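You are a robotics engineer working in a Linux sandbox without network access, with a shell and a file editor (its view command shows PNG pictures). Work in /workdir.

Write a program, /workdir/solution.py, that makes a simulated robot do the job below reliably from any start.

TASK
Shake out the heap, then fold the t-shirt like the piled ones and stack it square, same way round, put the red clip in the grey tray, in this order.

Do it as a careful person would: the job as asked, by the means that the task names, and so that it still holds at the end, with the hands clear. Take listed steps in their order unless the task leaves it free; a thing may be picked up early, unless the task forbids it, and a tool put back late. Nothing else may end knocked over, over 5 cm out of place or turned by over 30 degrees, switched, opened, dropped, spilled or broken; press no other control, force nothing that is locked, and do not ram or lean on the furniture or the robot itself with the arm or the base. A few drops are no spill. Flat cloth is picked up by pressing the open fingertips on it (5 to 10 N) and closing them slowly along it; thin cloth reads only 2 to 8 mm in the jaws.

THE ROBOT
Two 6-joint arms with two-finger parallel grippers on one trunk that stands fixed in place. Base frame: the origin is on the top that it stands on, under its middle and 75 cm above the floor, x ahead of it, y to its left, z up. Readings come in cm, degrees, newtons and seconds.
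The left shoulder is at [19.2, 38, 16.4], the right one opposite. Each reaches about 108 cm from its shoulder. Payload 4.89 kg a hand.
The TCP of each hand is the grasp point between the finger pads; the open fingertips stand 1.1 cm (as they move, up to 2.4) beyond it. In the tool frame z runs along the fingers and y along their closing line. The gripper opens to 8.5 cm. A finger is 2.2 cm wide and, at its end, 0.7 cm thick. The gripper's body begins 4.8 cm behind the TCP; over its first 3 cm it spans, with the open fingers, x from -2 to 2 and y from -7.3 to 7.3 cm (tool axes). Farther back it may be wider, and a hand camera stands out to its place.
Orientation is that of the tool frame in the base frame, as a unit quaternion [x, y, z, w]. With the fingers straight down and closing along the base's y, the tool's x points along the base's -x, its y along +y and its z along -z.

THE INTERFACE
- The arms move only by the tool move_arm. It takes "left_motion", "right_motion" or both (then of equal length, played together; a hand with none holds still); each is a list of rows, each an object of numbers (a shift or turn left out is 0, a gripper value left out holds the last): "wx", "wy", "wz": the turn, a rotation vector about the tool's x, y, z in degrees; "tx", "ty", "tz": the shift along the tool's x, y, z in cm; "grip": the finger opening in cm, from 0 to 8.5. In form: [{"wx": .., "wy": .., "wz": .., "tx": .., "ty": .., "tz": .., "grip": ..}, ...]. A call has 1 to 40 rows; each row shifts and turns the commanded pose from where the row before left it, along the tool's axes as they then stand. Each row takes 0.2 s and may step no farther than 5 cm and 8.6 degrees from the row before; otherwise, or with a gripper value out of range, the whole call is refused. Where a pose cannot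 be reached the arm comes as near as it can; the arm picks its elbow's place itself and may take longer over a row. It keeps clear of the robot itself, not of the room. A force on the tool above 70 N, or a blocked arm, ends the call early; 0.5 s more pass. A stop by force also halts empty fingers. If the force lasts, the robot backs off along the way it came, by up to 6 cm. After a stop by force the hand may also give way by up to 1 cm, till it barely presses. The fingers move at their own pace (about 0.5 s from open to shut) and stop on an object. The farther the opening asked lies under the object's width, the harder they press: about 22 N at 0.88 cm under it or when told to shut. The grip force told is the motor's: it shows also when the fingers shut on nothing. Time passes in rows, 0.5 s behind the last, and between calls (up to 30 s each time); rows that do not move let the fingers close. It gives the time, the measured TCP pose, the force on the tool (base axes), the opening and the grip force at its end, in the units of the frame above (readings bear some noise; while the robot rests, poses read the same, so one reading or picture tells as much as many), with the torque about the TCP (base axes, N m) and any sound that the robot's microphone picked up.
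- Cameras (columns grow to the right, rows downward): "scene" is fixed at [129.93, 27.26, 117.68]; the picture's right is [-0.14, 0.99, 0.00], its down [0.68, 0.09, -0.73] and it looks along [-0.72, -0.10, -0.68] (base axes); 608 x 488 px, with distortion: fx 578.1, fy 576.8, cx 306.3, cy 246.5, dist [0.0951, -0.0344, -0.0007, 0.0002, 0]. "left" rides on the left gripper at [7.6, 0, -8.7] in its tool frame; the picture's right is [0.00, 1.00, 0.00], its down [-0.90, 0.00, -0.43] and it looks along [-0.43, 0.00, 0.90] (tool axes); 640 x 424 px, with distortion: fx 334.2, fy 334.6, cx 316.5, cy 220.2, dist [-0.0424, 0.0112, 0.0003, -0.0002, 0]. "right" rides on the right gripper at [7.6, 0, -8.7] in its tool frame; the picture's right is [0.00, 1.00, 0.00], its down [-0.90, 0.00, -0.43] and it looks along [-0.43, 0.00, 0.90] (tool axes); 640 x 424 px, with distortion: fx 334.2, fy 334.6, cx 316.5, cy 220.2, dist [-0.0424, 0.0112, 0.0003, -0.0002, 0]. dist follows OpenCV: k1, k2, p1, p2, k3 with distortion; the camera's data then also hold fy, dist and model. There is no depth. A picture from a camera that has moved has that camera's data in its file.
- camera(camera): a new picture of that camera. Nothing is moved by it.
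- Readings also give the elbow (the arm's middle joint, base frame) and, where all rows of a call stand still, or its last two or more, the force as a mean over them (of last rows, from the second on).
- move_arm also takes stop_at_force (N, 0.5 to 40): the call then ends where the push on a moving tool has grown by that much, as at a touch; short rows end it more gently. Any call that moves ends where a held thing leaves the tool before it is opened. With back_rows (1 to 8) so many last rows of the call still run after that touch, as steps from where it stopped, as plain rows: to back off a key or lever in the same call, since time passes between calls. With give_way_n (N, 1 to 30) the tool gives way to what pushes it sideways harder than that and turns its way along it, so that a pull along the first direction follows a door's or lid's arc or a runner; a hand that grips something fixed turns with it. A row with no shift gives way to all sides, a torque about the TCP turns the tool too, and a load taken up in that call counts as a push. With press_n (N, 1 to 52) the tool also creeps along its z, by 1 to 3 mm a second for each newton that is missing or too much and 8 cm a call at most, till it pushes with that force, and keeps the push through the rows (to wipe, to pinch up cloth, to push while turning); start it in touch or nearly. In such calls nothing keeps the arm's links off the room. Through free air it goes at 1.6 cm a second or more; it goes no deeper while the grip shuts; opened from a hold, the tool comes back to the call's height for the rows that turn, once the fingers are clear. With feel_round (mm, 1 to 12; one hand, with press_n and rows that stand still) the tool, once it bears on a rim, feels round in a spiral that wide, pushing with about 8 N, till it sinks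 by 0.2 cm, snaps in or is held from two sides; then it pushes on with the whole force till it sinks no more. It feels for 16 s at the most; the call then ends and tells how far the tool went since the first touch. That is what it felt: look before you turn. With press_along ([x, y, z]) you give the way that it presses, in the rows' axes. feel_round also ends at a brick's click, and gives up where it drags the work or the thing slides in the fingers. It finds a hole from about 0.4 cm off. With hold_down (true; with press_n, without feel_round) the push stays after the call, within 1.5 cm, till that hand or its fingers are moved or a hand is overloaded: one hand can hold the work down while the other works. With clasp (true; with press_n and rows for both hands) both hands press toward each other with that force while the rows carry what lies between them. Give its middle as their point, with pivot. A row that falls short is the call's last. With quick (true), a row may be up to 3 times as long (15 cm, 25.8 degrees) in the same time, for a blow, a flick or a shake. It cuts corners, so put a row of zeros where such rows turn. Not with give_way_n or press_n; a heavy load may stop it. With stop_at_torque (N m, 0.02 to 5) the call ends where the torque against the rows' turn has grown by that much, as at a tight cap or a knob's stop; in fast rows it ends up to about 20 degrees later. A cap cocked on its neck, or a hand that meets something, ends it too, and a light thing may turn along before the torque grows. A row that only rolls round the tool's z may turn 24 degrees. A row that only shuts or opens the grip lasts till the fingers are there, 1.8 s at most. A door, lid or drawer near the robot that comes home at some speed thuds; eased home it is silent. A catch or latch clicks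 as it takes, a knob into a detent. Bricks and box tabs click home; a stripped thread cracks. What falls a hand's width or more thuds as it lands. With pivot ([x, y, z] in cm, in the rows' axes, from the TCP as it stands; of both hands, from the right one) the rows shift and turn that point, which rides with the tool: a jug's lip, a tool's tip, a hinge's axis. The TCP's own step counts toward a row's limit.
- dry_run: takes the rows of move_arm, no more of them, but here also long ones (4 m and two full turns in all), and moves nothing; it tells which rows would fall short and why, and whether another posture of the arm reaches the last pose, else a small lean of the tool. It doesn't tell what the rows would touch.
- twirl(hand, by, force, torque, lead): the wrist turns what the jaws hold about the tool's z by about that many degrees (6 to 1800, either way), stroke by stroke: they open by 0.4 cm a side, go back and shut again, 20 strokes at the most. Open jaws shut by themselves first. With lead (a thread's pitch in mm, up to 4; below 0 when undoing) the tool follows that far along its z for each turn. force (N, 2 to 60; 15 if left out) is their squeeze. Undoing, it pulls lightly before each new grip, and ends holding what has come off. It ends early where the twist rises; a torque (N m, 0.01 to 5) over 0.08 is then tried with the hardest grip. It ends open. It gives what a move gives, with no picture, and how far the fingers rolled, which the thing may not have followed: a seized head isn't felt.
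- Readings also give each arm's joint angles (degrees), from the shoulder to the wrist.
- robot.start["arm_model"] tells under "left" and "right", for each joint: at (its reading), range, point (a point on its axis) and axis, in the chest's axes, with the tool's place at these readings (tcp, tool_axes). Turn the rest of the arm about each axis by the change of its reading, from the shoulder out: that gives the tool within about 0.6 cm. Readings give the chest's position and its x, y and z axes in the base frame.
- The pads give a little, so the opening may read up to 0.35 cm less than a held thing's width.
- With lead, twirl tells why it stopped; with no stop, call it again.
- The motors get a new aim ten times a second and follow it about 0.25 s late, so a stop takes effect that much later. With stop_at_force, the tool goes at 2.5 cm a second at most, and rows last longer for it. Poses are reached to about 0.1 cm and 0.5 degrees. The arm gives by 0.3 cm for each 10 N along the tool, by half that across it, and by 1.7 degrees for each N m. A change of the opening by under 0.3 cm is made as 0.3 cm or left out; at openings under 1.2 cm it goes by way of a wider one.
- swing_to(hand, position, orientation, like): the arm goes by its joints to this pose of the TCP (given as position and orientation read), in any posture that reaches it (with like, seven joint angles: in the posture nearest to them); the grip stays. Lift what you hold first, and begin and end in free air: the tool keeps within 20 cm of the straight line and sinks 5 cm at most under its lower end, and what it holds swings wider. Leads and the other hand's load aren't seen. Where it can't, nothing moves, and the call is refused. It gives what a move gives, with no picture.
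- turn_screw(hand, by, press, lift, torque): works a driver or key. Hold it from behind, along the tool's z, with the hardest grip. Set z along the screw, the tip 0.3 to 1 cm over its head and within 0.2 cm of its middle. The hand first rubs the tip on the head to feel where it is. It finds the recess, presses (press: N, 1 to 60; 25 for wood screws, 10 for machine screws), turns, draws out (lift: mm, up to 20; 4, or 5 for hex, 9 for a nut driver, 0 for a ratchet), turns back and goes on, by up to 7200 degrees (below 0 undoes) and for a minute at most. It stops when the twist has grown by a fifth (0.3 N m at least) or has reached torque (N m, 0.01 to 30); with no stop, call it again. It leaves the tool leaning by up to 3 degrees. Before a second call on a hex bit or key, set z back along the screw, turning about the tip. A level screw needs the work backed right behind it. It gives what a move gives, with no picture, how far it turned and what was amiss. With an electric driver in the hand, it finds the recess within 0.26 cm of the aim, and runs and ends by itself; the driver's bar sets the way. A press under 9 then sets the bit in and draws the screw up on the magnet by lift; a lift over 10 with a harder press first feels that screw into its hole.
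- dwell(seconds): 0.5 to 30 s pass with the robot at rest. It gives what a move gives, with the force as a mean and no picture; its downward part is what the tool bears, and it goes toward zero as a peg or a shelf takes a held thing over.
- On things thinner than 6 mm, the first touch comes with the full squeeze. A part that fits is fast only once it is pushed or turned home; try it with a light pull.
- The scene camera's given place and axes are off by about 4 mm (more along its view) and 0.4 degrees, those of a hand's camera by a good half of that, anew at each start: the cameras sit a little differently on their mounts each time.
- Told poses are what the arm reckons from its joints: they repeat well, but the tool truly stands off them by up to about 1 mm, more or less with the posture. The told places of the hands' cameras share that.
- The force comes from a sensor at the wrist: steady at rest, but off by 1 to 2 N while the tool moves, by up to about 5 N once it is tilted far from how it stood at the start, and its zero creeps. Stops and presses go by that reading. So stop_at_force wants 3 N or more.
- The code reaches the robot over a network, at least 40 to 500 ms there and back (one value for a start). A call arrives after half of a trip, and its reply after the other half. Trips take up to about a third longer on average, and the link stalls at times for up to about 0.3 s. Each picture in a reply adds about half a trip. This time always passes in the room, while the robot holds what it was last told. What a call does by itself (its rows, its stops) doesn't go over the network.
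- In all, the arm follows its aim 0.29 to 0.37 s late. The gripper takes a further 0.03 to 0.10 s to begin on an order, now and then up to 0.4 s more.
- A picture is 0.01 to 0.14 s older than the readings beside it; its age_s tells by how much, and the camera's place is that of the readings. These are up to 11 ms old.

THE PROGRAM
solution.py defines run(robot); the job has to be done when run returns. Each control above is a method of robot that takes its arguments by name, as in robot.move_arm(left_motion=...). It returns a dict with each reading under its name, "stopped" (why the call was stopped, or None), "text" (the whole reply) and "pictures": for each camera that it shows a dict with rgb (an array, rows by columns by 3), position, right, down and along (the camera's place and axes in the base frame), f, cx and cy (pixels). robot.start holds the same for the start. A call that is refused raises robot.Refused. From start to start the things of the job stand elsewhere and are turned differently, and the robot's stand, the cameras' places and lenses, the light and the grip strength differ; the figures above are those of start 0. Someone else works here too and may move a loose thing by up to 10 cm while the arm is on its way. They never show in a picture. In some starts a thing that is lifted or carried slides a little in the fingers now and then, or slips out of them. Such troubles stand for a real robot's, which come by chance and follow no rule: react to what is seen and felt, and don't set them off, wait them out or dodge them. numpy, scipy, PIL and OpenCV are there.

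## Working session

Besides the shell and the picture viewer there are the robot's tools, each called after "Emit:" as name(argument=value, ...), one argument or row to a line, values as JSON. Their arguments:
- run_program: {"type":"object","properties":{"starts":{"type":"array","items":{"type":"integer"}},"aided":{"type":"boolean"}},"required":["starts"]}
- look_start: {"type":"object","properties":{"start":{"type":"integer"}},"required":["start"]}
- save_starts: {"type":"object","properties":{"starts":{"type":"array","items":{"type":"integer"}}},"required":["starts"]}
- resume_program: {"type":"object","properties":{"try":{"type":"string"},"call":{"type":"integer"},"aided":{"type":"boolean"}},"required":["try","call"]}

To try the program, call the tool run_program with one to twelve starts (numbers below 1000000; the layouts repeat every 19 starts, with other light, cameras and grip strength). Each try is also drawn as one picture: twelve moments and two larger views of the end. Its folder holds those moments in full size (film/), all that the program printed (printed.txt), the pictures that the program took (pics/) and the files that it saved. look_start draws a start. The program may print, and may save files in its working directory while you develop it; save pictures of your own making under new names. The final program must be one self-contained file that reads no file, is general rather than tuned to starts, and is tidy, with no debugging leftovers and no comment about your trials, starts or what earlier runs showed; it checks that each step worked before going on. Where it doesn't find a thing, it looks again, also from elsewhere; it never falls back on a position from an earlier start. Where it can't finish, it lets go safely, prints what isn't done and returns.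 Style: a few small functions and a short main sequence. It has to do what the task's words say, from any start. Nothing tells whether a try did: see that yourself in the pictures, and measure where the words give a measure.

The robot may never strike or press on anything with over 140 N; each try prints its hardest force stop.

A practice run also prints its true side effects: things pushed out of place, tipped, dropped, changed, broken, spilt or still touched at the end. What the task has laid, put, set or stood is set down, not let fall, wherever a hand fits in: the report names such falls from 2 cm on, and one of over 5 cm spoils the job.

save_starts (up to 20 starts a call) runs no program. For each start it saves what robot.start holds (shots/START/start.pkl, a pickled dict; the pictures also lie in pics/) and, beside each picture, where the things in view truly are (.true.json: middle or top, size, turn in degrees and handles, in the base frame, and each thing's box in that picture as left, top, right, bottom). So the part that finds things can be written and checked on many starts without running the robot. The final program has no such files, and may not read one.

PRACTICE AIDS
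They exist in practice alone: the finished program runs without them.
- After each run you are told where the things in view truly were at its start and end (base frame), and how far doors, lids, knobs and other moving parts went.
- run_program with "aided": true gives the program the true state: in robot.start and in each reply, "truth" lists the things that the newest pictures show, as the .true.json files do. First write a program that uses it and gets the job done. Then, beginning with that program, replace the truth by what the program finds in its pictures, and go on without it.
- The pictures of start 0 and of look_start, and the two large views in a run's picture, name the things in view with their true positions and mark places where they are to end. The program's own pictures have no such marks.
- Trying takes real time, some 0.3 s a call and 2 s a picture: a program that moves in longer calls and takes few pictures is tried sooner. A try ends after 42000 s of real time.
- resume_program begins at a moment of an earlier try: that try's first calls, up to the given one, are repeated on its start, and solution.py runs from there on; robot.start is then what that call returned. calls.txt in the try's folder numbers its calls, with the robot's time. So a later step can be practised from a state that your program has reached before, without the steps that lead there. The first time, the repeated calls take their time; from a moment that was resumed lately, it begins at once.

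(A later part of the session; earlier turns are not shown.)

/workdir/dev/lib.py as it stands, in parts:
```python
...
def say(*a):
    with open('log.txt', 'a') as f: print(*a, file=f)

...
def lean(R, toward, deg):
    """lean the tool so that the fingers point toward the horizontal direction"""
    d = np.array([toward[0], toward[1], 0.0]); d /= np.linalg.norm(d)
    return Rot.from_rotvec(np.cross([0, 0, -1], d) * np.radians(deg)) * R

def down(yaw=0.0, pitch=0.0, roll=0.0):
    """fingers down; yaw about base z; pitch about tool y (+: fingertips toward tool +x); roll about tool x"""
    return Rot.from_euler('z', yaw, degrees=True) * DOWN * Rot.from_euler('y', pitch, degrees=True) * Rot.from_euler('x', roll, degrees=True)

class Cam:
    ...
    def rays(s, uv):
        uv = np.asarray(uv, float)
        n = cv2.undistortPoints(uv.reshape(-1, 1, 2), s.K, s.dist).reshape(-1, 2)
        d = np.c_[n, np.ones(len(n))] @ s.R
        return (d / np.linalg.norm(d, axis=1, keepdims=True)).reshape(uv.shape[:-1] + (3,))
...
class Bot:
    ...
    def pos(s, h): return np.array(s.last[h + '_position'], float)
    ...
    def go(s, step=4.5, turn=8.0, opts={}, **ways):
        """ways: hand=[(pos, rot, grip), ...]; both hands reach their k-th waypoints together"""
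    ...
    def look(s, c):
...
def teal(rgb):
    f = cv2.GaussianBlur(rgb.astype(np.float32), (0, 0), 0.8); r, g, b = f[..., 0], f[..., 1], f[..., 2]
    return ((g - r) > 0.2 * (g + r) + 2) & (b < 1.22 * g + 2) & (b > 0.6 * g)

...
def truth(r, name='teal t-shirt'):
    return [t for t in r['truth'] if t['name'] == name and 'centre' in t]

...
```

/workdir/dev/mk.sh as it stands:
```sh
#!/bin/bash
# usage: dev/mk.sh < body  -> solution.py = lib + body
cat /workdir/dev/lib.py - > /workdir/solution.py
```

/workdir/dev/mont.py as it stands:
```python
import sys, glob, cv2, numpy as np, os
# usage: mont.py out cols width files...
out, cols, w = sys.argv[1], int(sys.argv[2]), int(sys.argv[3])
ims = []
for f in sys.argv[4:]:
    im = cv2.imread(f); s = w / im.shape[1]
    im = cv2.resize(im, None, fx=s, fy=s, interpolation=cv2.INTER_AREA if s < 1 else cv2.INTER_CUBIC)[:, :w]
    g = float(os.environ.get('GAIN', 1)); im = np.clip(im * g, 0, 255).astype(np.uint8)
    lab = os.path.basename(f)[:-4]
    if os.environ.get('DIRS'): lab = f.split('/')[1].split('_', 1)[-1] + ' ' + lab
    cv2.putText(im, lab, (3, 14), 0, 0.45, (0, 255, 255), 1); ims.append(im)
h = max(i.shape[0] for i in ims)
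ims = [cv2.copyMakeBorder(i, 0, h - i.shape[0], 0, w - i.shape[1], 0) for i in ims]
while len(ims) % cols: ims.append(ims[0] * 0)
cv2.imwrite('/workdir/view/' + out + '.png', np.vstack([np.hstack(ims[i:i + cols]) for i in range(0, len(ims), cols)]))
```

View /workdir/view/a.png

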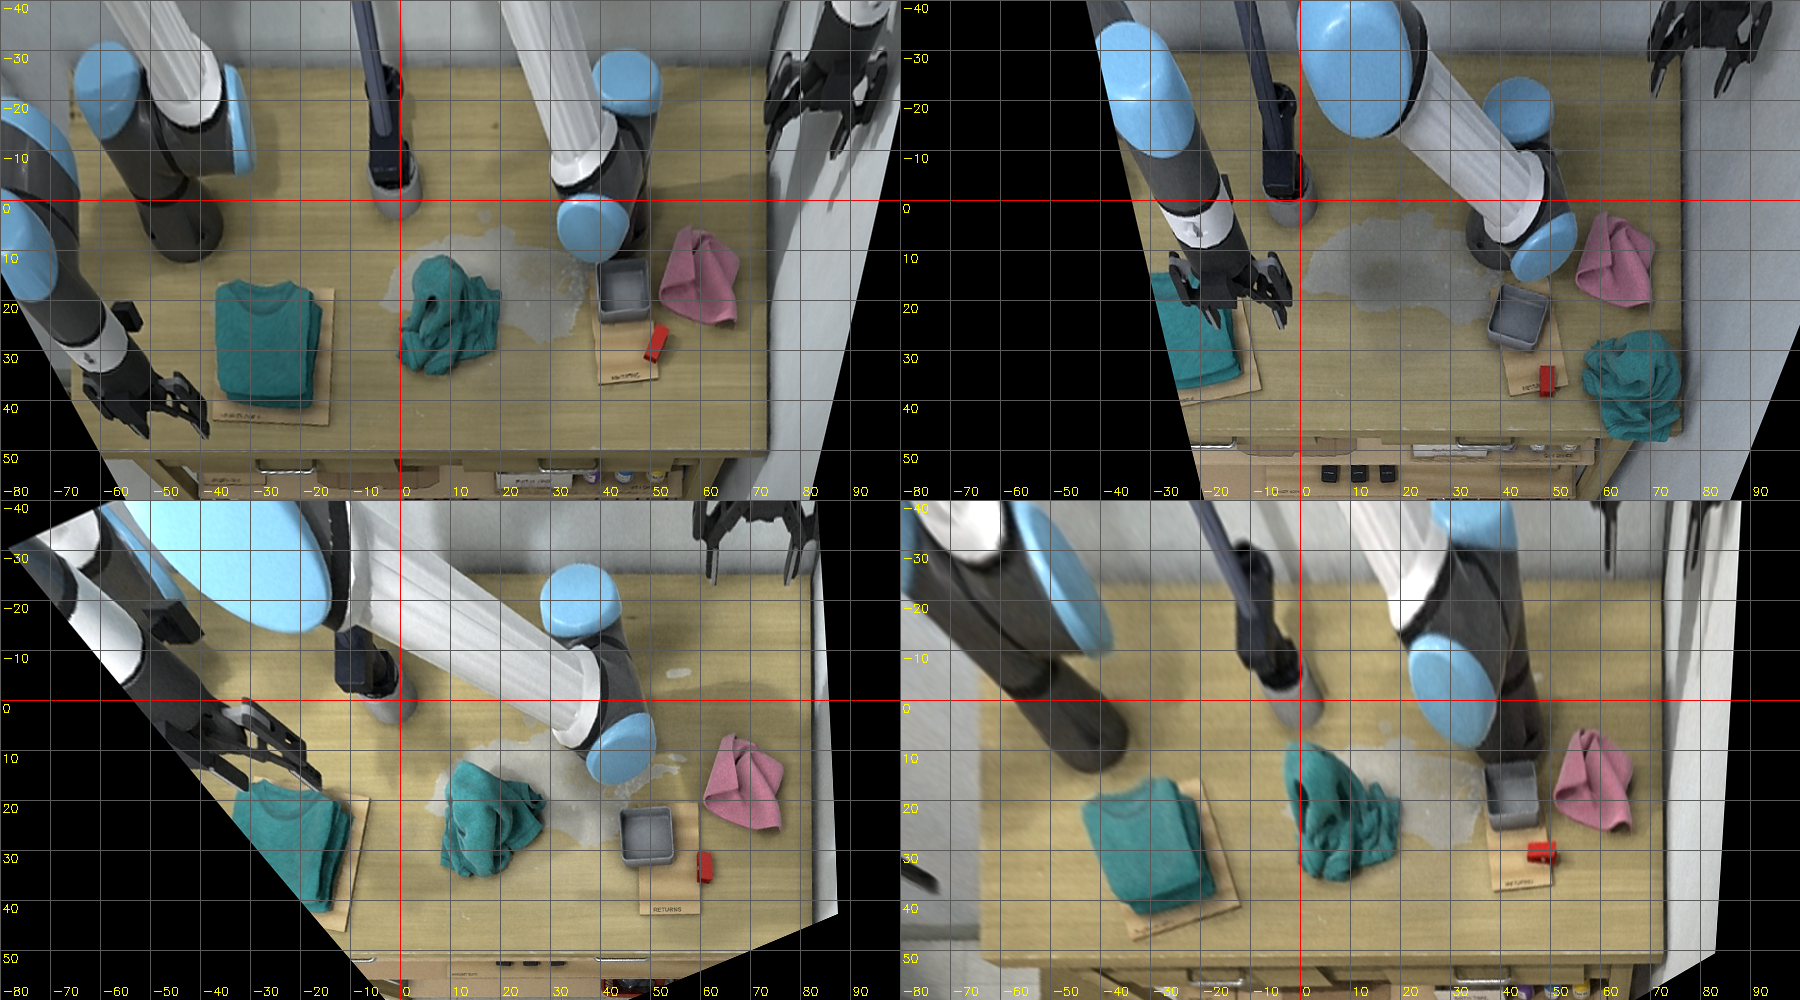

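```bash
cd /workdir; cat > dev/kin.py <<'EOF'
import numpy as np
from scipy.spatial.transform import Rotation as Rot
M = np.diag([1., -1, 1])
def ik(hand, p, R):
    """returns joints (q1,q2,q3,q4,q5,q6 as read) and landmark points, for the posture family of the start"""
    p = np.array(p, float); A = R.as_matrix()
    if hand == 'left': p = M @ p; A = M @ A @ M
    z = A[:, 2]; w2 = p - 24.2 * z; base = np.array([6, -42, 16.4])
    d = w2 - base; r = np.hypot(*d[:2])
    if r < 13.3: return None
    q1 = np.arctan2(d[1], d[0]) - np.arcsin(13.3 / r)
    u = np.array([np.cos(q1), np.sin(q1), 0]); n = np.array([-u[1], u[0], 0]); up = np.array([0, 0, 1.])
    q5 = np.arccos(np.clip(z @ n, -1, 1))
    a5 = np.cross(z, n); a5 /= np.linalg.norm(a5)   # from wrist 1 toward wrist 2
    w1 = w2 - 10 * a5 - 13.3 * n
    f, h = (w1 - base) @ u, (w1 - base)[2]; D = np.hypot(f, h)
    if D > 81.6 or D < 11.8: return None
    el = np.arctan2(h, f) + np.arccos((42.5**2 + D * D - 39.2**2) / (85 * D))
    q2 = np.pi / 2 - el; q3 = np.pi - np.arccos((42.5**2 + 39.2**2 - D * D) / (2 * 42.5 * 39.2))
    e = base + 42.5 * (np.cos(el) * u + np.sin(el) * up)
    pitch5 = np.arctan2(-a5[2], a5 @ u)
    q4 = q2 + q3 - pitch5
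    x0 = -a5; q6 = np.arctan2(np.cross(x0, A[:, 0]) @ z, x0 @ A[:, 0])
    back = min((e + s * n)[0] for s in (-4, 18)) - 6.2 * abs(u[0])
    pts = dict(elbow=e, w1=w1, w2=w2)
    if hand == 'left': pts = {k: M @ v for k, v in pts.items()}
    return np.degrees([q1, q2, q3, q4, q5, q6]).round(0), round(back, 1), {k: v.round(0) for k, v in pts.items()}
EOF
cat > dev/t2.py <<'EOF'
import sys; sys.path.insert(0,'dev')
from lib import *; from kin import *
print(ik('left',(27.26,66.31,31.01),down(0)), '[-73.3, -27.8, 116.1, 88.3, 90.0, -73.3]')
print(ik('right',(37.36,-24.88,39.58),Rot.from_quat([-0.427, -0.453, -0.534, 0.572])),'[-34.6, -2.5, 115.6, 2.6, 40.1, -15.7]')
print('blocked',ik('left',(33.3,34.3,25.1),down(0)))
print('passed',ik('left',(35,40,31),down(0)), ik('left',(36.6,38.6,31.8),down(0)))
for h,s in (('right',1),('left',-1)):
  for head in (60,75,90,110):
    for yc in (8,18):
      for back,side,z in ((20,8,35),(20,-8,35),(0,0,25),(0,0,45),(0,0,75)):
        a=np.radians(s*head); d=np.array([np.cos(a),np.sin(a),0]); t=np.array([-d[1],d[0],0])*s
        p=np.array([40,yc,z])-back*d+side*t
        R=lean(down(s*head),d,64.5 if z<70 else 50)
        r=ik(h,p,R)
        if yc==8 or h=='left': print(h,head,yc,back,side,z,r and (r[0],r[1],r[2]['w1']))
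EOF
python3 dev/t2.py
```

```text
(array([-73., -28., 116.,  88.,  90., -73.]), np.float64(-5.4), {'elbow': array([ 0., 23., 54.]), 'w1': array([12., 61., 55.]), 'w2': array([27., 66., 55.])}) [-73.3, -27.8, 116.1, 88.3, 90.0, -73.3]
(array([-34.,  -2., 116.,   3.,  40., -16.]), np.float64(-2.9), {'elbow': array([  4., -41.,  59.]), 'w1': array([ 34., -61.,  44.]), 'w2': array([ 39., -48.,  34.])}) [-34.6, -2.5, 115.6, 2.6, 40.1, -15.7]
blocked (array([-12., -35., 128.,  93.,  90., -12.]), np.float64(-24.5), {'elbow': array([-18.,  37.,  51.]), 'w1': array([21., 45., 49.]), 'w2': array([33., 34., 49.])})
passed (array([-23., -33., 118.,  85.,  90., -23.]), np.float64(-22.6), {'elbow': array([-15.,  33.,  52.]), 'w1': array([21., 48., 55.]), 'w2': array([35., 40., 55.])}) (array([-19., -30., 116.,  86.,  90., -19.]), np.float64(-21.3), {'elbow': array([-14.,  35.,  53.]), 'w1': array([23., 48., 56.]), 'w2': array([37., 39., 56.])})
right 60 8 20 8 35 (array([ 26., -44., 149., 165.,  60., -16.]), np.float64(-34.0), array([ 13., -38.,  37.]))
right 60 8 20 -8 35 (array([-11., -43., 144., 137.,  32., -51.]), np.float64(-29.1), array([ 15., -44.,  40.]))
right 60 8 0 0 25 (array([ 33.,  11., 132., 205.,  66., -12.]), np.float64(-2.1), array([ 32., -25.,  27.]))
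right 60 8 0 0 45 (array([ 33.,  -8., 115., 170.,  66., -12.]), np.float64(-13.8), array([ 32., -25.,  47.]))
right 60 8 0 0 75 (array([ 35.,   3.,  48.,  99.,  71., -16.]), np.float64(-7.6), array([ 33., -23.,  83.]))
right 75 8 20 8 35 (array([ -6., -55., 143., 105.,  27., -71.]), np.float64(-35.1), array([ 10., -43.,  42.]))
right 75 8 20 -8 35 (array([-11., -26., 132., 114.,  26., -81.]), np.float64(-19.3), array([ 25., -46.,  44.]))
right 75 8 0 0 25 (array([ 26.,  11., 131., 196.,  47., -26.]), np.float64(-0.3), array([ 35., -28.,  27.]))
right 75 8 0 0 45 (array([ 26.,  -7., 114., 161.,  47., -26.]), np.float64(-12.2), array([ 35., -28.,  47.]))
right 75 8 0 0 75 (array([ 30.,   5.,  45.,  90.,  57., -33.]), np.float64(-5.1), array([ 35., -25.,  84.]))
right 90 8 20 8 35 (array([ -12.,  -35.,  128.,   69.,   28., -116.]), np.float64(-24.9), array([ 20., -45.,  49.]))
right 90 8 20 -8 35 (array([  -7.,   -9.,  115.,   91.,   26., -106.]), np.float64(-7.4), array([ 37., -46.,  48.]))
right 90 8 0 0 25 (array([ 22.,  11., 127., 176.,  33., -47.]), np.float64(0.7), array([ 38., -29.,  29.]))
right 90 8 0 0 45 (array([ 22.,  -5., 109., 142.,  33., -47.]), np.float64(-10.0), array([ 38., -29.,  49.]))
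right 90 8 0 0 75 (array([ 26.,  11.,  34.,  73.,  47., -53.]), np.float64(-0.5), array([ 38., -26.,  86.]))
right 110 8 20 8 35 (array([  -8.,   -9.,  108.,   55.,   37., -141.]), np.float64(-7.2), array([ 38., -46.,  52.]))
right 110 8 20 -8 35 (array([   0.,   12.,   87.,   64.,   32., -130.]), np.float64(8.9), array([ 54., -42.,  51.]))
right 110 8 0 0 25 (array([ 20.,  10., 116., 126.,  26., -89.]), np.float64(0.8), array([ 43., -28.,  35.]))
right 110 8 0 0 45 (array([ 20.,   0.,  95.,  96.,  26., -89.]), np.float64(-6.0), array([ 43., -28.,  55.]))
right 110 8 0 0 75 None
left 60 8 20 8 35 None
left 60 8 20 -8 35 (array([ -57.,  -45.,  126.,   38.,   36., -139.]), np.float64(-17.1), array([11., 49., 52.]))
left 60 8 0 0 25 (array([  4.,  -9., 151., 191.,  42., -32.]), np.float64(-8.4), array([24., 41., 28.]))
left 60 8 0 0 45 (array([  4., -30., 128., 148.,  42., -32.]), np.float64(-22.6), array([24., 41., 48.]))
left 60 8 0 0 75 (array([ 10., -13.,  60.,  85.,  54., -37.]), np.float64(-12.4), array([25., 39., 84.]))
left 60 18 20 8 35 None
left 60 18 20 -8 35 (array([ -70.,  -33.,  121.,   35.,   46., -153.]), np.float64(-7.7), array([11., 57., 53.]))
left 60 18 0 0 25 (array([-22., -35., 154., 135.,  27., -72.]), np.float64(-24.1), array([15., 46., 33.]))
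left 60 18 0 0 45 (array([-22., -43., 126.,  99.,  27., -72.]), np.float64(-28.1), array([15., 46., 53.]))
left 60 18 0 0 75 (array([-13., -17.,  56.,  59.,  43., -65.]), np.float64(-12.8), array([19., 45., 87.]))
left 75 8 20 8 35 (array([ -72.,  -52.,  125.,   13.,   60., -164.]), np.float64(-10.2), array([ 7., 46., 54.]))
left 75 8 20 -8 35 (array([ -40.,  -24.,  119.,   53.,   35., -137.]), np.float64(-14.7), array([23., 56., 52.]))
left 75 8 0 0 25 (array([ -1., -12., 146., 161.,  29., -60.]), np.float64(-9.3), array([25., 42., 31.]))
left 75 8 0 0 45 (array([ -1., -28., 122., 122.,  29., -60.]), np.float64(-20.1), array([25., 42., 51.]))
left 75 8 0 0 75 (array([  5.,  -8.,  52.,  66.,  44., -60.]), np.float64(-7.7), array([27., 40., 87.]))
left 75 18 20 8 35 (array([ -82.,  -40.,  122.,   20.,   69., -170.]), np.float64(-2.6), array([ 8., 54., 54.]))
left 75 18 20 -8 35 (array([ -53.,  -16.,  112.,   44.,   44., -151.]), np.float64(-8.1), array([23., 64., 53.]))
left 75 18 0 0 25 (array([ -22.,  -29.,  142.,  100.,   26., -106.]), np.float64(-20.1), array([20., 48., 38.]))
left 75 18 0 0 45 (array([ -22.,  -33.,  114.,   67.,   26., -106.]), np.float64(-22.8), array([20., 48., 58.]))
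left 75 18 0 0 75 (array([-15.,  -8.,  43.,  36.,  40., -90.]), np.float64(-6.7), array([22., 46., 90.]))
left 90 8 20 8 35 (array([ -46.,  -30.,  119.,   33.,   51., -158.]), np.float64(-15.8), array([19., 55., 54.]))
left 90 8 20 -8 35 (array([ -29.,   -7.,  106.,   54.,   38., -142.]), np.float64(-5.9), array([35., 58., 53.]))
left 90 8 0 0 25 (array([ -2., -12., 136., 120.,  26., -94.]), np.float64(-9.3), array([30., 43., 36.]))
left 90 8 0 0 45 (array([ -2., -22., 111.,  86.,  26., -94.]), np.float64(-15.9), array([30., 43., 56.]))
left 90 8 0 0 75 (array([  4.,   1.,  37.,  42.,  40., -84.]), np.float64(-0.5), array([31., 40., 90.]))
left 90 18 20 8 35 (array([ -59.,  -21.,  114.,   32.,   63., -166.]), np.float64(-8.4), array([18., 62., 54.]))
left 90 18 20 -8 35 (array([ -40.,   -2.,   99.,   45.,   46., -153.]), np.float64(-2.2), array([35., 66., 53.]))
left 90 18 0 0 25 (array([ -19.,  -17.,  131.,   79.,   32., -129.]), np.float64(-13.2), array([28., 50., 41.]))
left 90 18 0 0 45 (array([ -19.,  -22.,  104.,   48.,   32., -129.]), np.float64(-16.0), array([28., 50., 61.]))
left 90 18 0 0 75 (array([ -14.,    5.,   24.,   13.,   42., -111.]), np.float64(2.5), array([28., 47., 93.]))
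left 110 8 20 8 35 (array([ -30.,   -7.,  103.,   39.,   54., -160.]), np.float64(-5.5), array([36., 59., 54.]))
left 110 8 20 -8 35 (array([ -16.,   12.,   85.,   46.,   43., -150.]), np.float64(7.7), array([52., 56., 53.]))
left 110 8 0 0 25 (array([   0.,   -2.,  119.,   81.,   32., -130.]), np.float64(-1.9), array([39., 42., 41.]))
left 110 8 0 0 45 (array([   0.,   -8.,   94.,   51.,   32., -130.]), np.float64(-6.0), array([39., 42., 61.]))
left 110 8 0 0 75 None
left 110 18 20 8 35 (array([ -41.,   -2.,   98.,   35.,   64., -167.]), np.float64(-2.1), array([34., 67., 54.]))
left 110 18 20 -8 35 (array([ -26.,   15.,   80.,   39.,   51., -158.]), np.float64(8.7), array([51., 64., 54.]))
left 110 18 0 0 25 (array([ -14.,   -4.,  118.,   64.,   41., -147.]), np.float64(-3.8), array([38., 50., 43.]))
left 110 18 0 0 45 (array([ -14.,   -8.,   91.,   34.,   41., -147.]), np.float64(-6.8), array([38., 50., 63.]))
left 110 18 0 0 75 None
```

```bash
cd /workdir; cat >> dev/lib.py <<'EOF'

SIDE = {'left': 1, 'right': -1}; OTHER = {'left': 'right', 'right': 'left'}
def inward(h, deg, swing=0):
    """tool leaning so that the fingers point to the middle; closing along x, camera outside/below"""
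    a = -SIDE[h] * (90 + swing); r = np.radians(a)
    return lean(down(a), (np.cos(r), np.sin(r)), deg)

def hanging_pixels(cam, top):
    """rays of the cloth that hangs under the point top"""
    m = teal(cam.rgb); m = cv2.morphologyEx(m.astype(np.uint8), cv2.MORPH_OPEN, np.ones((3, 3)))
    n, lab, st, _ = cv2.connectedComponentsWithStats(m)
    best = None
    for i in range(1, n):
        if st[i, 4] < 300: continue
        c = max(cv2.findContours((lab == i).astype(np.uint8), cv2.RETR_EXTERNAL, cv2.CHAIN_APPROX_NONE)[0], key=len)[:, 0]
        d = cam.rays(c)
        if best is None or d[:, 2].max() > best[:, 2].max(): best = d
    return best

def meet(p, d, q, e):
    t = np.linalg.lstsq(np.c_[d, -e], q - p, rcond=None)[0]
    a, b = p + t[0] * d, q + t[1] * e
    return (a + b) / 2, np.linalg.norm(a - b)

def lowest(cams, top):
    ax = cams[1].pos - cams[0].pos; ax /= np.linalg.norm(ax)
    fw = np.cross(ax, [0, 0, 1]); fw /= np.linalg.norm(fw); fw *= np.sign(fw @ (top - cams[0].pos))
    up = np.cross(ax, fw); up *= np.sign(up[2])
    out = []
    for c in cams:
        d = hanging_pixels(c, top); el = np.degrees(np.arctan2(d @ up, d @ fw))
        k = el.argmin(); near = (el < el[k] + 0.5) & (d @ d[k] > np.cos(np.radians(4)))
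        out.append(d[near].mean(0))
    return meet(cams[0].pos, out[0], cams[1].pos, out[1])

def spy(h, axis, z, swing, dist=20):
    R = inward(h, 64.5, swing); f = R.apply([0, 0, 1]); f[2] = 0; f /= np.linalg.norm(f)
    return np.array([axis[0], axis[1], z + 3]) - dist * f, R

def take_lowest(b, h):
    top = b.pos(OTHER[h]); z = b.pos(h)[2] - 3
    c1 = b.look(h)
    b.go(**{h: (*spy(h, top, z, 0), 6.5)})
    c2 = b.look(h)
    t, gap = lowest([c1, c2], top); say('lowest', t.round(1), 'gap', round(gap, 2), 'L', np.linalg.norm(top - t).round(1))
    R = inward(h, 64.5); g = t + (0, 0, 1.3)
    b.go(**{h: [(g + (0, SIDE[h] * 7, 0), R), (g, R)]})
    b.look(h)
    b.go(**{h: (g + (0, 0, 0.05), R, 0)}); b.go(**{h: (g, R, 0)})
    return np.linalg.norm(top - g)
EOF
dev/mk.sh <<'EOF'
def run(robot):
    b = Bot(robot)
    c = truth(robot.start)[0]['centre']; yh = 8; xh = 42 if c[1] < 40 else 37
    b.go(left=[((44, b.pos('left')[1] - 5, 31), down(-20)), ((c[0] + 5, c[1], 22), down(-70), 4), ((c[0], c[1], 15), down(-90)), ((c[0], c[1], 8), down(-90))], right=((44, -30, 35), down(45)))
    b.go(left=((c[0], c[1], 7.9), down(-90), 0))
    top = np.array([xh, yh, 64])
    b.go(left=[((c[0] + 2, c[1], 30), down(-90)), ((xh + 4, (c[1] + yh) / 2, 50), down(-90)), (top, inward('left', 35))], right=[((44, -30, 35), down(90)), ((50, -25, 38), inward('right', 45)), spy('right', top, 35, 30)])
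    b.go(right=spy('right', top, 35, 30))
    L = take_lowest(b, 'right')
    g = b.pos('right'); top = np.array([xh, yh, 72]); W = {'left': [], 'right': []}
    for f, a in ((0.25, 45), (0.6, 90), (1, 125)):
        p = g + (top - g) * f; a = np.radians(a)
        W['right'].append((p, inward('right', 64.5 - 14.5 * f))); W['left'].append((p + 0.8 * L * np.array([0, np.sin(a), np.cos(a)]), inward('left', 35)))
    b.go(**W)
    b.go(left=(b.pos('left') + (0, 0, 0.05), None, 7))
    b.go(left=[(b.pos('left') + (4, 8, 0),), spy('left', top, 25, 30)])
    b.go(left=spy('left', top, 25, 30))
    b.look('scene')
    L = take_lowest(b, 'left')
    g = b.pos('left'); mid0 = (g + top) / 2; mid1 = np.array([xh - 4, 6, 52]); W = {'left': [], 'right': []}
    for f, k in ((0.33, 0.85), (0.66, 0.85), (1, 0.9), (1, 1.0)):
        m = mid0 + (mid1 - mid0) * f; v = k * L / 2 * np.array([0, np.sin(f * np.pi / 2), -np.cos(f * np.pi / 2)])
        W['left'].append((m + v, inward('left', 64.5 - 30 * f))); W['right'].append((m - v, inward('right', 50 - 15.5 * f)))
    b.go(**W)
    b.look('scene'); b.look('left'); b.look('right')
EOF
```

```text
(no output)
```

Emit:
run_program(
  starts=[0,12,1,4,5,7],
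  aided=true,
)

```text
start 0: the program ran to its end; ended at 37 s after 27 calls; force stops 0; side effects: returned tee is still touched; picture: runs/007_start0/film.png
truly, at the start (base frame, cm): teal t-shirt middle [26.9, 10.1, 3.7], its own corners (two of the hem, then the upper outer ends) [[18.9, 10.1, 0.2], [26.3, 11.3, 0.1], [31.8, 0.7, 0.1], [21.5, 18.3, 0.1]], the middle of its top edge [35.2, 8.8, 0.5], 19% lying open; red clip middle [30.9, 50.8, 1.6], turned 156.0 degrees; grey tray top [21.2, 44.1, 1.0], turned 95.0 degrees; washcloth middle [17.0, 59.8, 2.2], its own corners [[18.1, 64.6, 0.3], [10.9, 55.8, 0.3], [20.4, 57.7, 3.9], [26.3, 66.8, 0.3]], 28% lying open; clip tray middle [21.2, 44.1, 2.0], turned 95.0 degrees; returns board middle [26.4, 44.5, 0.3], turned 95.0 degrees; folded teal t-shirt middle [31.0, -25.0, 3.7], turned 88.0 degrees; folded teal t-shirt middle [31.2, -24.0, 1.6], turned 86.0 degrees; stock board middle [31.8, -24.6, 0.3], turned 87.0 degrees
truly, at the end (base frame, cm): teal t-shirt middle [37.9, 6.6, 41.4], its own corners (two of the hem, then the upper outer ends) [[39.3, 8.3, 30.0], [38.2, 27.3, 50.2], [37.2, 20.4, 24.0], [38.1, -15.0, 49.6]], the middle of its top edge [40.3, -4.2, 30.7], 19% lying open; red clip middle [30.9, 50.8, 1.6], turned 156.0 degrees; grey tray top [21.2, 44.1, 1.0], turned 95.0 degrees
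truly, parts that move: right drawer of the table slides from 0 (shut) to 310 (open) mm: 0 at the start, 0 to 0 on the way, 0 at the end; brown mailer right front ear turns from 90 (shut) to 0 (open) degrees: -0 at the start, -0 to -0 on the way, -0 at the end; left drawer of the table slides from 0 (shut) to 310 (open) mm: 0 at the start, 0 to 0 on the way, 0 at the end; brown mailer front wall turns from 90 (shut) to 0 (open) degrees: 0 at the start, 0 to 0 on the way, 0 at the end

start 12: the program ran to its end; ended at 39 s after 27 calls; force stops 0; side effects: returned tee is still touched; picture: runs/007_start12/film.png
truly, at the start (base frame, cm): teal t-shirt middle [26.9, 10.1, 3.7], its own corners (two of the hem, then the upper outer ends) [[18.9, 10.1, 0.2], [26.3, 11.3, 0.1], [31.8, 0.7, 0.1], [21.5, 18.3, 0.1]], the middle of its top edge [35.2, 8.8, 0.5], 19% lying open; red clip middle [31.6, 48.8, 1.6], turned 83.0 degrees; grey tray top [21.4, 43.1, 1.0], turned 96.0 degrees; washcloth middle [17.0, 59.8, 2.2], its own corners [[18.1, 64.6, 0.3], [10.9, 55.8, 0.3], [20.4, 57.7, 3.9], [26.3, 66.8, 0.3]], 28% lying open; clip tray middle [21.4, 43.1, 2.0], turned 96.0 degrees; returns board middle [26.6, 43.7, 0.3], turned 96.0 degrees; folded teal t-shirt middle [30.7, -27.5, 3.7], turned 108.0 degrees; folded teal t-shirt middle [30.4, -27.0, 1.6], turned 106.0 degrees; stock board middle [31.2, -26.8, 0.3], turned 107.0 degrees
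truly, at the end (base frame, cm): teal t-shirt middle [38.6, 6.8, 42.6], its own corners (two of the hem, then the upper outer ends) [[39.0, -8.4, 23.4], [39.6, 23.1, 23.6], [38.0, 26.9, 51.3], [38.0, -15.9, 49.9]], the middle of its top edge [39.9, 6.7, 41.4], 19% lying open; red clip middle [31.6, 48.8, 1.6], turned 83.0 degrees; grey tray top [21.4, 43.1, 1.0], turned 96.0 degrees
truly, parts that move: right drawer of the table slides from 0 (shut) to 310 (open) mm: 0 at the start, 0 to 0 on the way, 0 at the end; brown mailer right outer wall turns from 90 (shut) to 0 (open) degrees: -0 at the start, -0 to -0 on the way, -0 at the end; brown mailer right front ear turns from 90 (shut) to 0 (open) degrees: -0 at the start, -0 to -0 on the way, -0 at the end; left drawer of the table slides from 0 (shut) to 310 (open) mm: 0 at the start, 0 to 0 on the way, 0 at the end; brown mailer front wall turns from 90 (shut) to 0 (open) degrees: 0 at the start, 0 to 0 on the way, 0 at the end

start 1: the program ran to its end; ended at 34 s after 27 calls; force stops 0; side effects: returned tee is still touched; picture: runs/007_start1/film.png
truly, at the start (base frame, cm): teal t-shirt middle [26.1, 9.9, 3.7], its own corners (two of the hem, then the upper outer ends) [[34.1, 9.9, 0.2], [26.7, 8.7, 0.1], [21.2, 19.3, 0.1], [31.5, 1.7, 0.1]], the middle of its top edge [17.8, 11.2, 0.5], 19% lying open; red clip middle [35.5, 38.1, 1.6], turned -30.0 degrees; grey tray top [25.9, 42.6, 1.0], turned 89.0 degrees; returns board middle [31.1, 42.5, 0.3], turned 89.0 degrees; clip tray middle [25.9, 42.6, 2.0], turned 89.0 degrees; washcloth middle [17.0, 59.8, 2.2], its own corners [[18.1, 64.6, 0.3], [10.9, 55.8, 0.3], [20.4, 57.7, 3.9], [26.3, 66.8, 0.3]], 28%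 lying open; folded teal t-shirt middle [32.1, -26.7, 3.7], turned 84.0 degrees; folded teal t-shirt middle [32.3, -25.3, 1.6], turned 82.0 degrees
truly, at the end (base frame, cm): teal t-shirt middle [37.5, 5.9, 42.9], its own corners (two of the hem, then the upper outer ends) [[39.8, 11.1, 33.5], [38.2, 28.6, 52.2], [36.3, 16.0, 22.7], [37.9, -16.8, 50.9]], the middle of its top edge [34.7, -7.1, 34.2], 22% lying open; red clip middle [35.5, 38.1, 1.6], turned -30.0 degrees; grey tray top [25.9, 42.6, 1.0], turned 89.0 degrees

start 4: the program ran to its end; ended at 36 s after 27 calls; force stops 3, the hardest at 284 N; side effects: none; picture: runs/007_start4/film.png
truly, at the start (base frame, cm): teal t-shirt middle [37.8, 67.1, 3.7], its own corners (two of the hem, then the upper outer ends) [[37.3, 75.0, 0.2], [38.9, 67.8, 0.1], [28.8, 61.6, 0.1], [45.7, 73.1, 0.2]], the middle of its top edge [37.1, 58.7, 0.5], 19% lying open; red clip middle [36.5, 50.5, 1.6], turned 0.0 degrees; grey tray top [24.8, 44.6, 1.0], turned -17.0 degrees; washcloth middle [12.0, 64.8, 2.2], its own corners [[13.1, 69.6, 0.3], [5.9, 60.8, 0.3], [15.4, 62.7, 3.9], [21.3, 71.8, 0.3]], 28% lying open; clip tray middle [24.8, 44.6, 2.0], turned -17.0 degrees; returns board middle [27.0, 47.2, 0.3], turned 101.0 degrees; folded teal t-shirt middle [26.3, -20.9, 3.7], turned 103.0 degrees; folded teal t-shirt middle [26.1, -20.7, 1.6], turned 101.0 degrees; stock board middle [26.9, -20.3, 0.3], turned 102.0 degrees
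truly, at the end (base frame, cm): teal t-shirt middle [37.2, 23.5, 2.2], its own corners (two of the hem, then the upper outer ends) [[31.1, 22.7, 0.1], [35.9, 25.0, 0.8], [32.7, 13.8, 0.1], [35.3, 34.7, 0.1]], the middle of its top edge [44.7, 25.1, 0.2], 24% lying open; red clip middle [36.5, 50.5, 1.6], turned 0.0 degrees; grey tray top [24.8, 44.6, 1.0], turned -17.0 degrees
truly, parts that move: right drawer of the table slides from 0 (shut) to 310 (open) mm: 0 at the start, 0 to 0 on the way, 0 at the end; left drawer of the table slides from 0 (shut) to 310 (open) mm: 0 at the start, 0 to 0 on the way, 0 at the end; brown mailer front wall turns from 90 (shut) to 0 (open) degrees: 0 at the start, 0 to 0 on the way, 0 at the end; brown mailer right front ear turns from 90 (shut) to 0 (open) degrees: -0 at the start, -0 to -0 on the way, -0 at the end; brown mailer left front ear turns from 90 (shut) to 0 (open) degrees: -0 at the start, -0 to -0 on the way, -0 at the end

start 5: the program ran to its end; ended at 37 s after 27 calls; force stops 0; side effects: returned tee is still touched; picture: runs/007_start5/film.png
truly, at the start (base frame, cm): teal t-shirt middle [26.9, 10.1, 3.7], its own corners (two of the hem, then the upper outer ends) [[18.9, 10.1, 0.2], [26.3, 11.3, 0.1], [31.8, 0.7, 0.1], [21.5, 18.3, 0.1]], the middle of its top edge [35.2, 8.8, 0.5], 19% lying open; red clip middle [34.6, 49.0, 1.6], turned 120.0 degrees; grey tray top [34.0, 38.6, 1.0], turned 4.0 degrees; clip tray middle [34.0, 38.6, 2.0], turned 4.0 degrees; returns board middle [29.6, 43.5, 0.3], turned 97.0 degrees; washcloth middle [17.0, 59.8, 2.2], its own corners [[18.1, 64.6, 0.3], [10.9, 55.8, 0.3], [20.4, 57.7, 3.9], [26.3, 66.8, 0.3]], 28% lying open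; folded teal t-shirt middle [28.8, -29.5, 3.7], turned 86.0 degrees; folded teal t-shirt middle [28.9, -28.3, 1.6], turned 84.0 degrees; stock board middle [29.5, -29.1, 0.3], turned 85.0 degrees
truly, at the end (base frame, cm): teal t-shirt middle [38.6, 6.4, 41.8], its own corners (two of the hem, then the upper outer ends) [[41.2, -9.5, 22.7], [38.1, 22.2, 22.7], [38.1, 26.2, 50.7], [38.2, -15.5, 49.7]], the middle of its top edge [39.6, 6.6, 40.3], 18% lying open; red clip middle [34.6, 49.0, 1.6], turned 120.0 degrees; grey tray top [34.0, 38.6, 1.0], turned 4.0 degrees
truly, parts that move: right drawer of the table slides from 0 (shut) to 310 (open) mm: 0 at the start, 0 to 0 on the way, 0 at the end; brown mailer right inner wall turns from 90 (shut) to 0 (open) degrees: 0 at the start, 0 to 0 on the way, 0 at the end; brown mailer right wall top turns from 90 (shut) to 0 (open) degrees: 0 at the start, 0 to 0 on the way, 0 at the end; brown mailer right outer wall turns from 90 (shut) to 0 (open) degrees: -0 at the start, -0 to -0 on the way, -0 at the end; brown mailer right front ear turns from 90 (shut) to 0 (open) degrees: -0 at the start, -0 to -0 on the way, -0 at the end; left drawer of the table slides from 0 (shut) to 310 (open) mm: 0 at the start, 0 to 0 on the way, 0 at the end

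start 7: the program ran to its end; ended at 47 s after 27 calls; force stops 0; side effects: returned tee is still touched; picture: runs/007_start7/film.png
truly, at the start (base frame, cm): teal t-shirt middle [26.1, 19.9, 3.7], its own corners (two of the hem, then the upper outer ends) [[34.1, 19.9, 0.2], [26.7, 18.7, 0.1], [21.2, 29.3, 0.1], [31.5, 11.7, 0.1]], the middle of its top edge [17.8, 21.2, 0.5], 19% lying open; red clip middle [34.0, 61.5, 1.4], turned 0.0 degrees; grey tray top [28.7, 50.3, 1.0], turned 93.0 degrees; washcloth middle [17.0, 69.8, 2.2], its own corners [[18.1, 74.6, 0.3], [10.9, 65.8, 0.3], [20.4, 67.7, 3.9], [26.3, 76.8, 0.3]], 28% lying open; clip tray middle [28.7, 50.3, 2.0], turned 93.0 degrees; folded teal t-shirt middle [30.1, -18.5, 3.7], turned 80.0 degrees; returns board middle [32.0, 54.5, 0.3], turned 91.0 degrees; folded teal t-shirt middle [30.4, -17.2, 1.6], turned 78.0 degrees; stock board middle [30.9, -18.1, 0.3], turned 79.0 degrees
truly, at the end (base frame, cm): teal t-shirt middle [37.7, 1.0, 38.4], its own corners (two of the hem, then the upper outer ends) [[42.0, 0.1, 24.0], [33.6, 4.7, 20.6], [34.6, 2.3, 30.0], [40.9, -6.2, 33.9]], the middle of its top edge [34.5, -3.6, 39.2], 13% lying open; red clip middle [34.0, 61.5, 1.4], turned 0.0 degrees; grey tray top [28.7, 50.3, 1.0], turned 93.0 degrees
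truly, parts that move: right drawer of the table slides from 0 (shut) to 310 (open) mm: 0 at the start, 0 to 0 on the way, 0 at the end; left drawer of the table slides from 0 (shut) to 310 (open) mm: 0 at the start, 0 to 0 on the way, 0 at the end
```

```bash
cd /workdir; for s in 0 12 1 4 5 7; do echo == $s; grep -E 'lowest|stopped' runs/007_start$s/log.txt | cut -c1-200; grep -o 'real=[0-9.]*' runs/007_start$s/log.txt | cut -d= -f2 | paste -sd+ | python3 -c "print(eval(input()))"; done; cut -c1-150 runs/007_start0/log.txt | grep move; DIRS=1 GAIN=1.4 python3 dev/mont.py a 3 608 $(for s in 0 12 1 5 7; do ls runs/007_start$s/pics/*scene.png | tail -1; done) $(ls runs/007_start5/pics/*left.png | tail -1)
```

```text
== 0
lowest [35.6  2.9 35. ] gap 0.25 L 30.1
lowest [41.7  6.5 27.8] gap 0.01 L 44.2
297.7
== 12
lowest [35.2  5.2 35. ] gap 0.01 L 29.9
lowest [36.1  7.8 28.1] gap 0.1 L 44.2
329.30000000000007
== 1
lowest [47.7  0.7 38.9] gap 0.01 L 26.7
lowest [45.   9.8 26. ] gap 0.12 L 46.1
307.09999999999997
== 4
lowest [34.5 10.9 33.8] gap 0.11 L 30.2
lowest [ 34.3 -11.9  -0.2] gap 0.03 L 75.0
[20] move t=30.2 real=11.8 L [34.2 -2.9  3.1] F[  0.4 -19.6  34.8] w6.57 R [36.8  8.2 72. ] F[ 0.1 -0.7  0. ] w0.00 stopped in row 12 (left hand): the force on the tool passed its limit at 284 N (the 
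[21] cam left t=30.2 real=1.0 L [34.2 -2.9  3.1] F[  0.4 -19.6  34.8] w6.57 R [36.8  8.2 72. ] F[ 0.1 -0.7  0. ] w0.00 stopped in row 12 (left hand): the force on the tool passed its limit at 284 N (t
[22] move t=31.2 real=8.4 L [34.2 -3.8  3.2] F[ 2.8 -2.2  0.9] w3.57 R [36.8  8.2 72. ] F[ 0.8 -0.5 -0.8] w0.00 stopped in row 2 (left hand): the force on the tool passed its limit at 99 N (the readin
[23] move t=32.1 real=7.0 L [34.3 -4.3  3.3] F[ 2.9 -1.3 -0.3] w0.93 R [36.9  8.2 72. ] F[ 0.5 -0.5 -1.1] w0.00 stopped in row 2 (left hand): the force on the tool passed its limit at 85 N (the readin
248.30000000000004
== 5
lowest [36.   3.7 34.8] gap 0.05 L 30.1
lowest [35.6  5.5 28.1] gap 0.05 L 44.5
299.4
== 7
[3] move t=10.3 real=30.3 L [28.6 19.9 21. ] F[-0.3  0.   0. ] w0.44 R [ 44.1 -30.   35. ] F[0.4 0.2 0.3] w8.52 stopped in row 6 (left hand): the arm was blocked (upper arm on something outside); the 
lowest [27.2 13.4 12.2] gap 10.84 L 11.0
[12] move t=26.9 real=30.8 L [30.4 19.5 24.1] F[-0.2 -0.2 -0.2] w0.44 R [28.2 13.1 17.2] F[-1.4  1.6  0.6] w0.24 stopped in row 4 (left hand): the arm was blocked; the commanded pose is now the measur
lowest [31.  26.1 11.8] gap 1.57 L 14.4
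398.19999999999993
[1] move t=5.3 real=8.9 L [26.8 10.1  8.1] F[ 1.1 -0.2  0.9] w4.05 R [ 44.  -30.   35.1] F[ 0.1 -0.3  0.1] w8.53 
[2] move t=7.0 real=19.4 L [27.  10.1  7.8] F[ 0.4 -0.6  0.9] w0.48 R [ 44. -30.  35.] F[ 0.3 -0.2  0.1] w8.53 
[3] move t=11.2 real=33.7 L [41.8  8.  64.1] F[-0.2 -0.1 -1.6] w0.44 R [52.  -9.3 38. ] F[-0.4  0.6 -0.4] w8.53 
[4] move t=12.2 real=6.6 L [41.8  7.9 64.1] F[-0.2 -0.1 -1.6] w0.44 R [52.  -9.4 38. ] F[0.  0.5 0.3] w8.53 
[6] move t=14.1 real=10.4 L [41.8  8.  64. ] F[-0.5 -0.3 -1.5] w0.44 R [ 41.8 -12.   38. ] F[ 0.5  0.5 -0.9] w6.53 
[8] move t=16.1 real=11.0 L [41.9  8.  64. ] F[-0.7 -0.4 -1.6] w0.44 R [35.5  2.9 36.3] F[ 0.2  0.4 -0.8] w6.53 
[10] move t=17.9 real=12.4 L [41.9  8.  64. ] F[-0.6 -0.5 -1.8] w0.44 R [35.6  2.9 36.4] F[ 0.7  0.3 -0.3] w0.24 
[11] move t=18.9 real=8.9 L [41.9  8.  64. ] F[-0.7 -0.5 -1.7] w0.44 R [35.5  2.9 36.3] F[ 0.5  1.3 -0.7] w0.24 
[12] move t=21.9 real=28.2 L [42.  26.9 58.8] F[-0.2 -0.5 -0.5] w0.48 R [42.1  8.2 71.9] F[ 0.1  0.3 -1.4] w0.24 
[13] move t=23.3 real=13.0 L [42.  26.9 58.8] F[-0.2  0.2 -0.6] w7.00 R [42.1  8.2 72. ] F[-0.1  0.1 -1.4] w0.24 
[14] move t=26.1 real=23.1 L [52.2 25.3 28. ] F[0.6 0.2 0.4] w7.00 R [42.1  8.1 72. ] F[ 0.1  0.2 -1.3] w0.24 
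[15] move t=27.1 real=9.5 L [52.  25.3 28.1] F[1.2 0.2 0.6] w7.00 R [42.1  8.2 71.9] F[-0.2  0.2 -1.4] w0.24 
[18] move t=29.2 real=14.4 L [42.  28.2 28. ] F[1.3 0.6 0.2] w6.49 R [42.1  8.2 71.9] F[ 0.   0.6 -1.6] w0.24 
[20] move t=31.4 real=21.4 L [41.8  6.5 29.2] F[ 0.4  1.1 -0.6] w6.49 R [42.1  8.2 71.9] F[-0.1  0.1 -1.6] w0.24 
[22] move t=32.6 real=11.1 L [41.8  6.5 29.2] F[ 0.5  1.7 -0.2] w2.65 R [42.1  8.2 71.9] F[ 0.   0.3 -1.6] w0.24 
[23] move t=33.7 real=12.3 L [41.6  6.4 29.1] F[ 0.6  1.6 -0.5] w0.24 R [42.1  8.2 71.9] F[-0.1  0.1 -1.4] w0.24 
[24] move t=36.5 real=30.9 L [38.1 27.5 51.9] F[ 0.5  0.  -0.4] w0.24 R [ 38.1 -15.5  52.1] F[0.6 0.8 0. ] w0.24 
```

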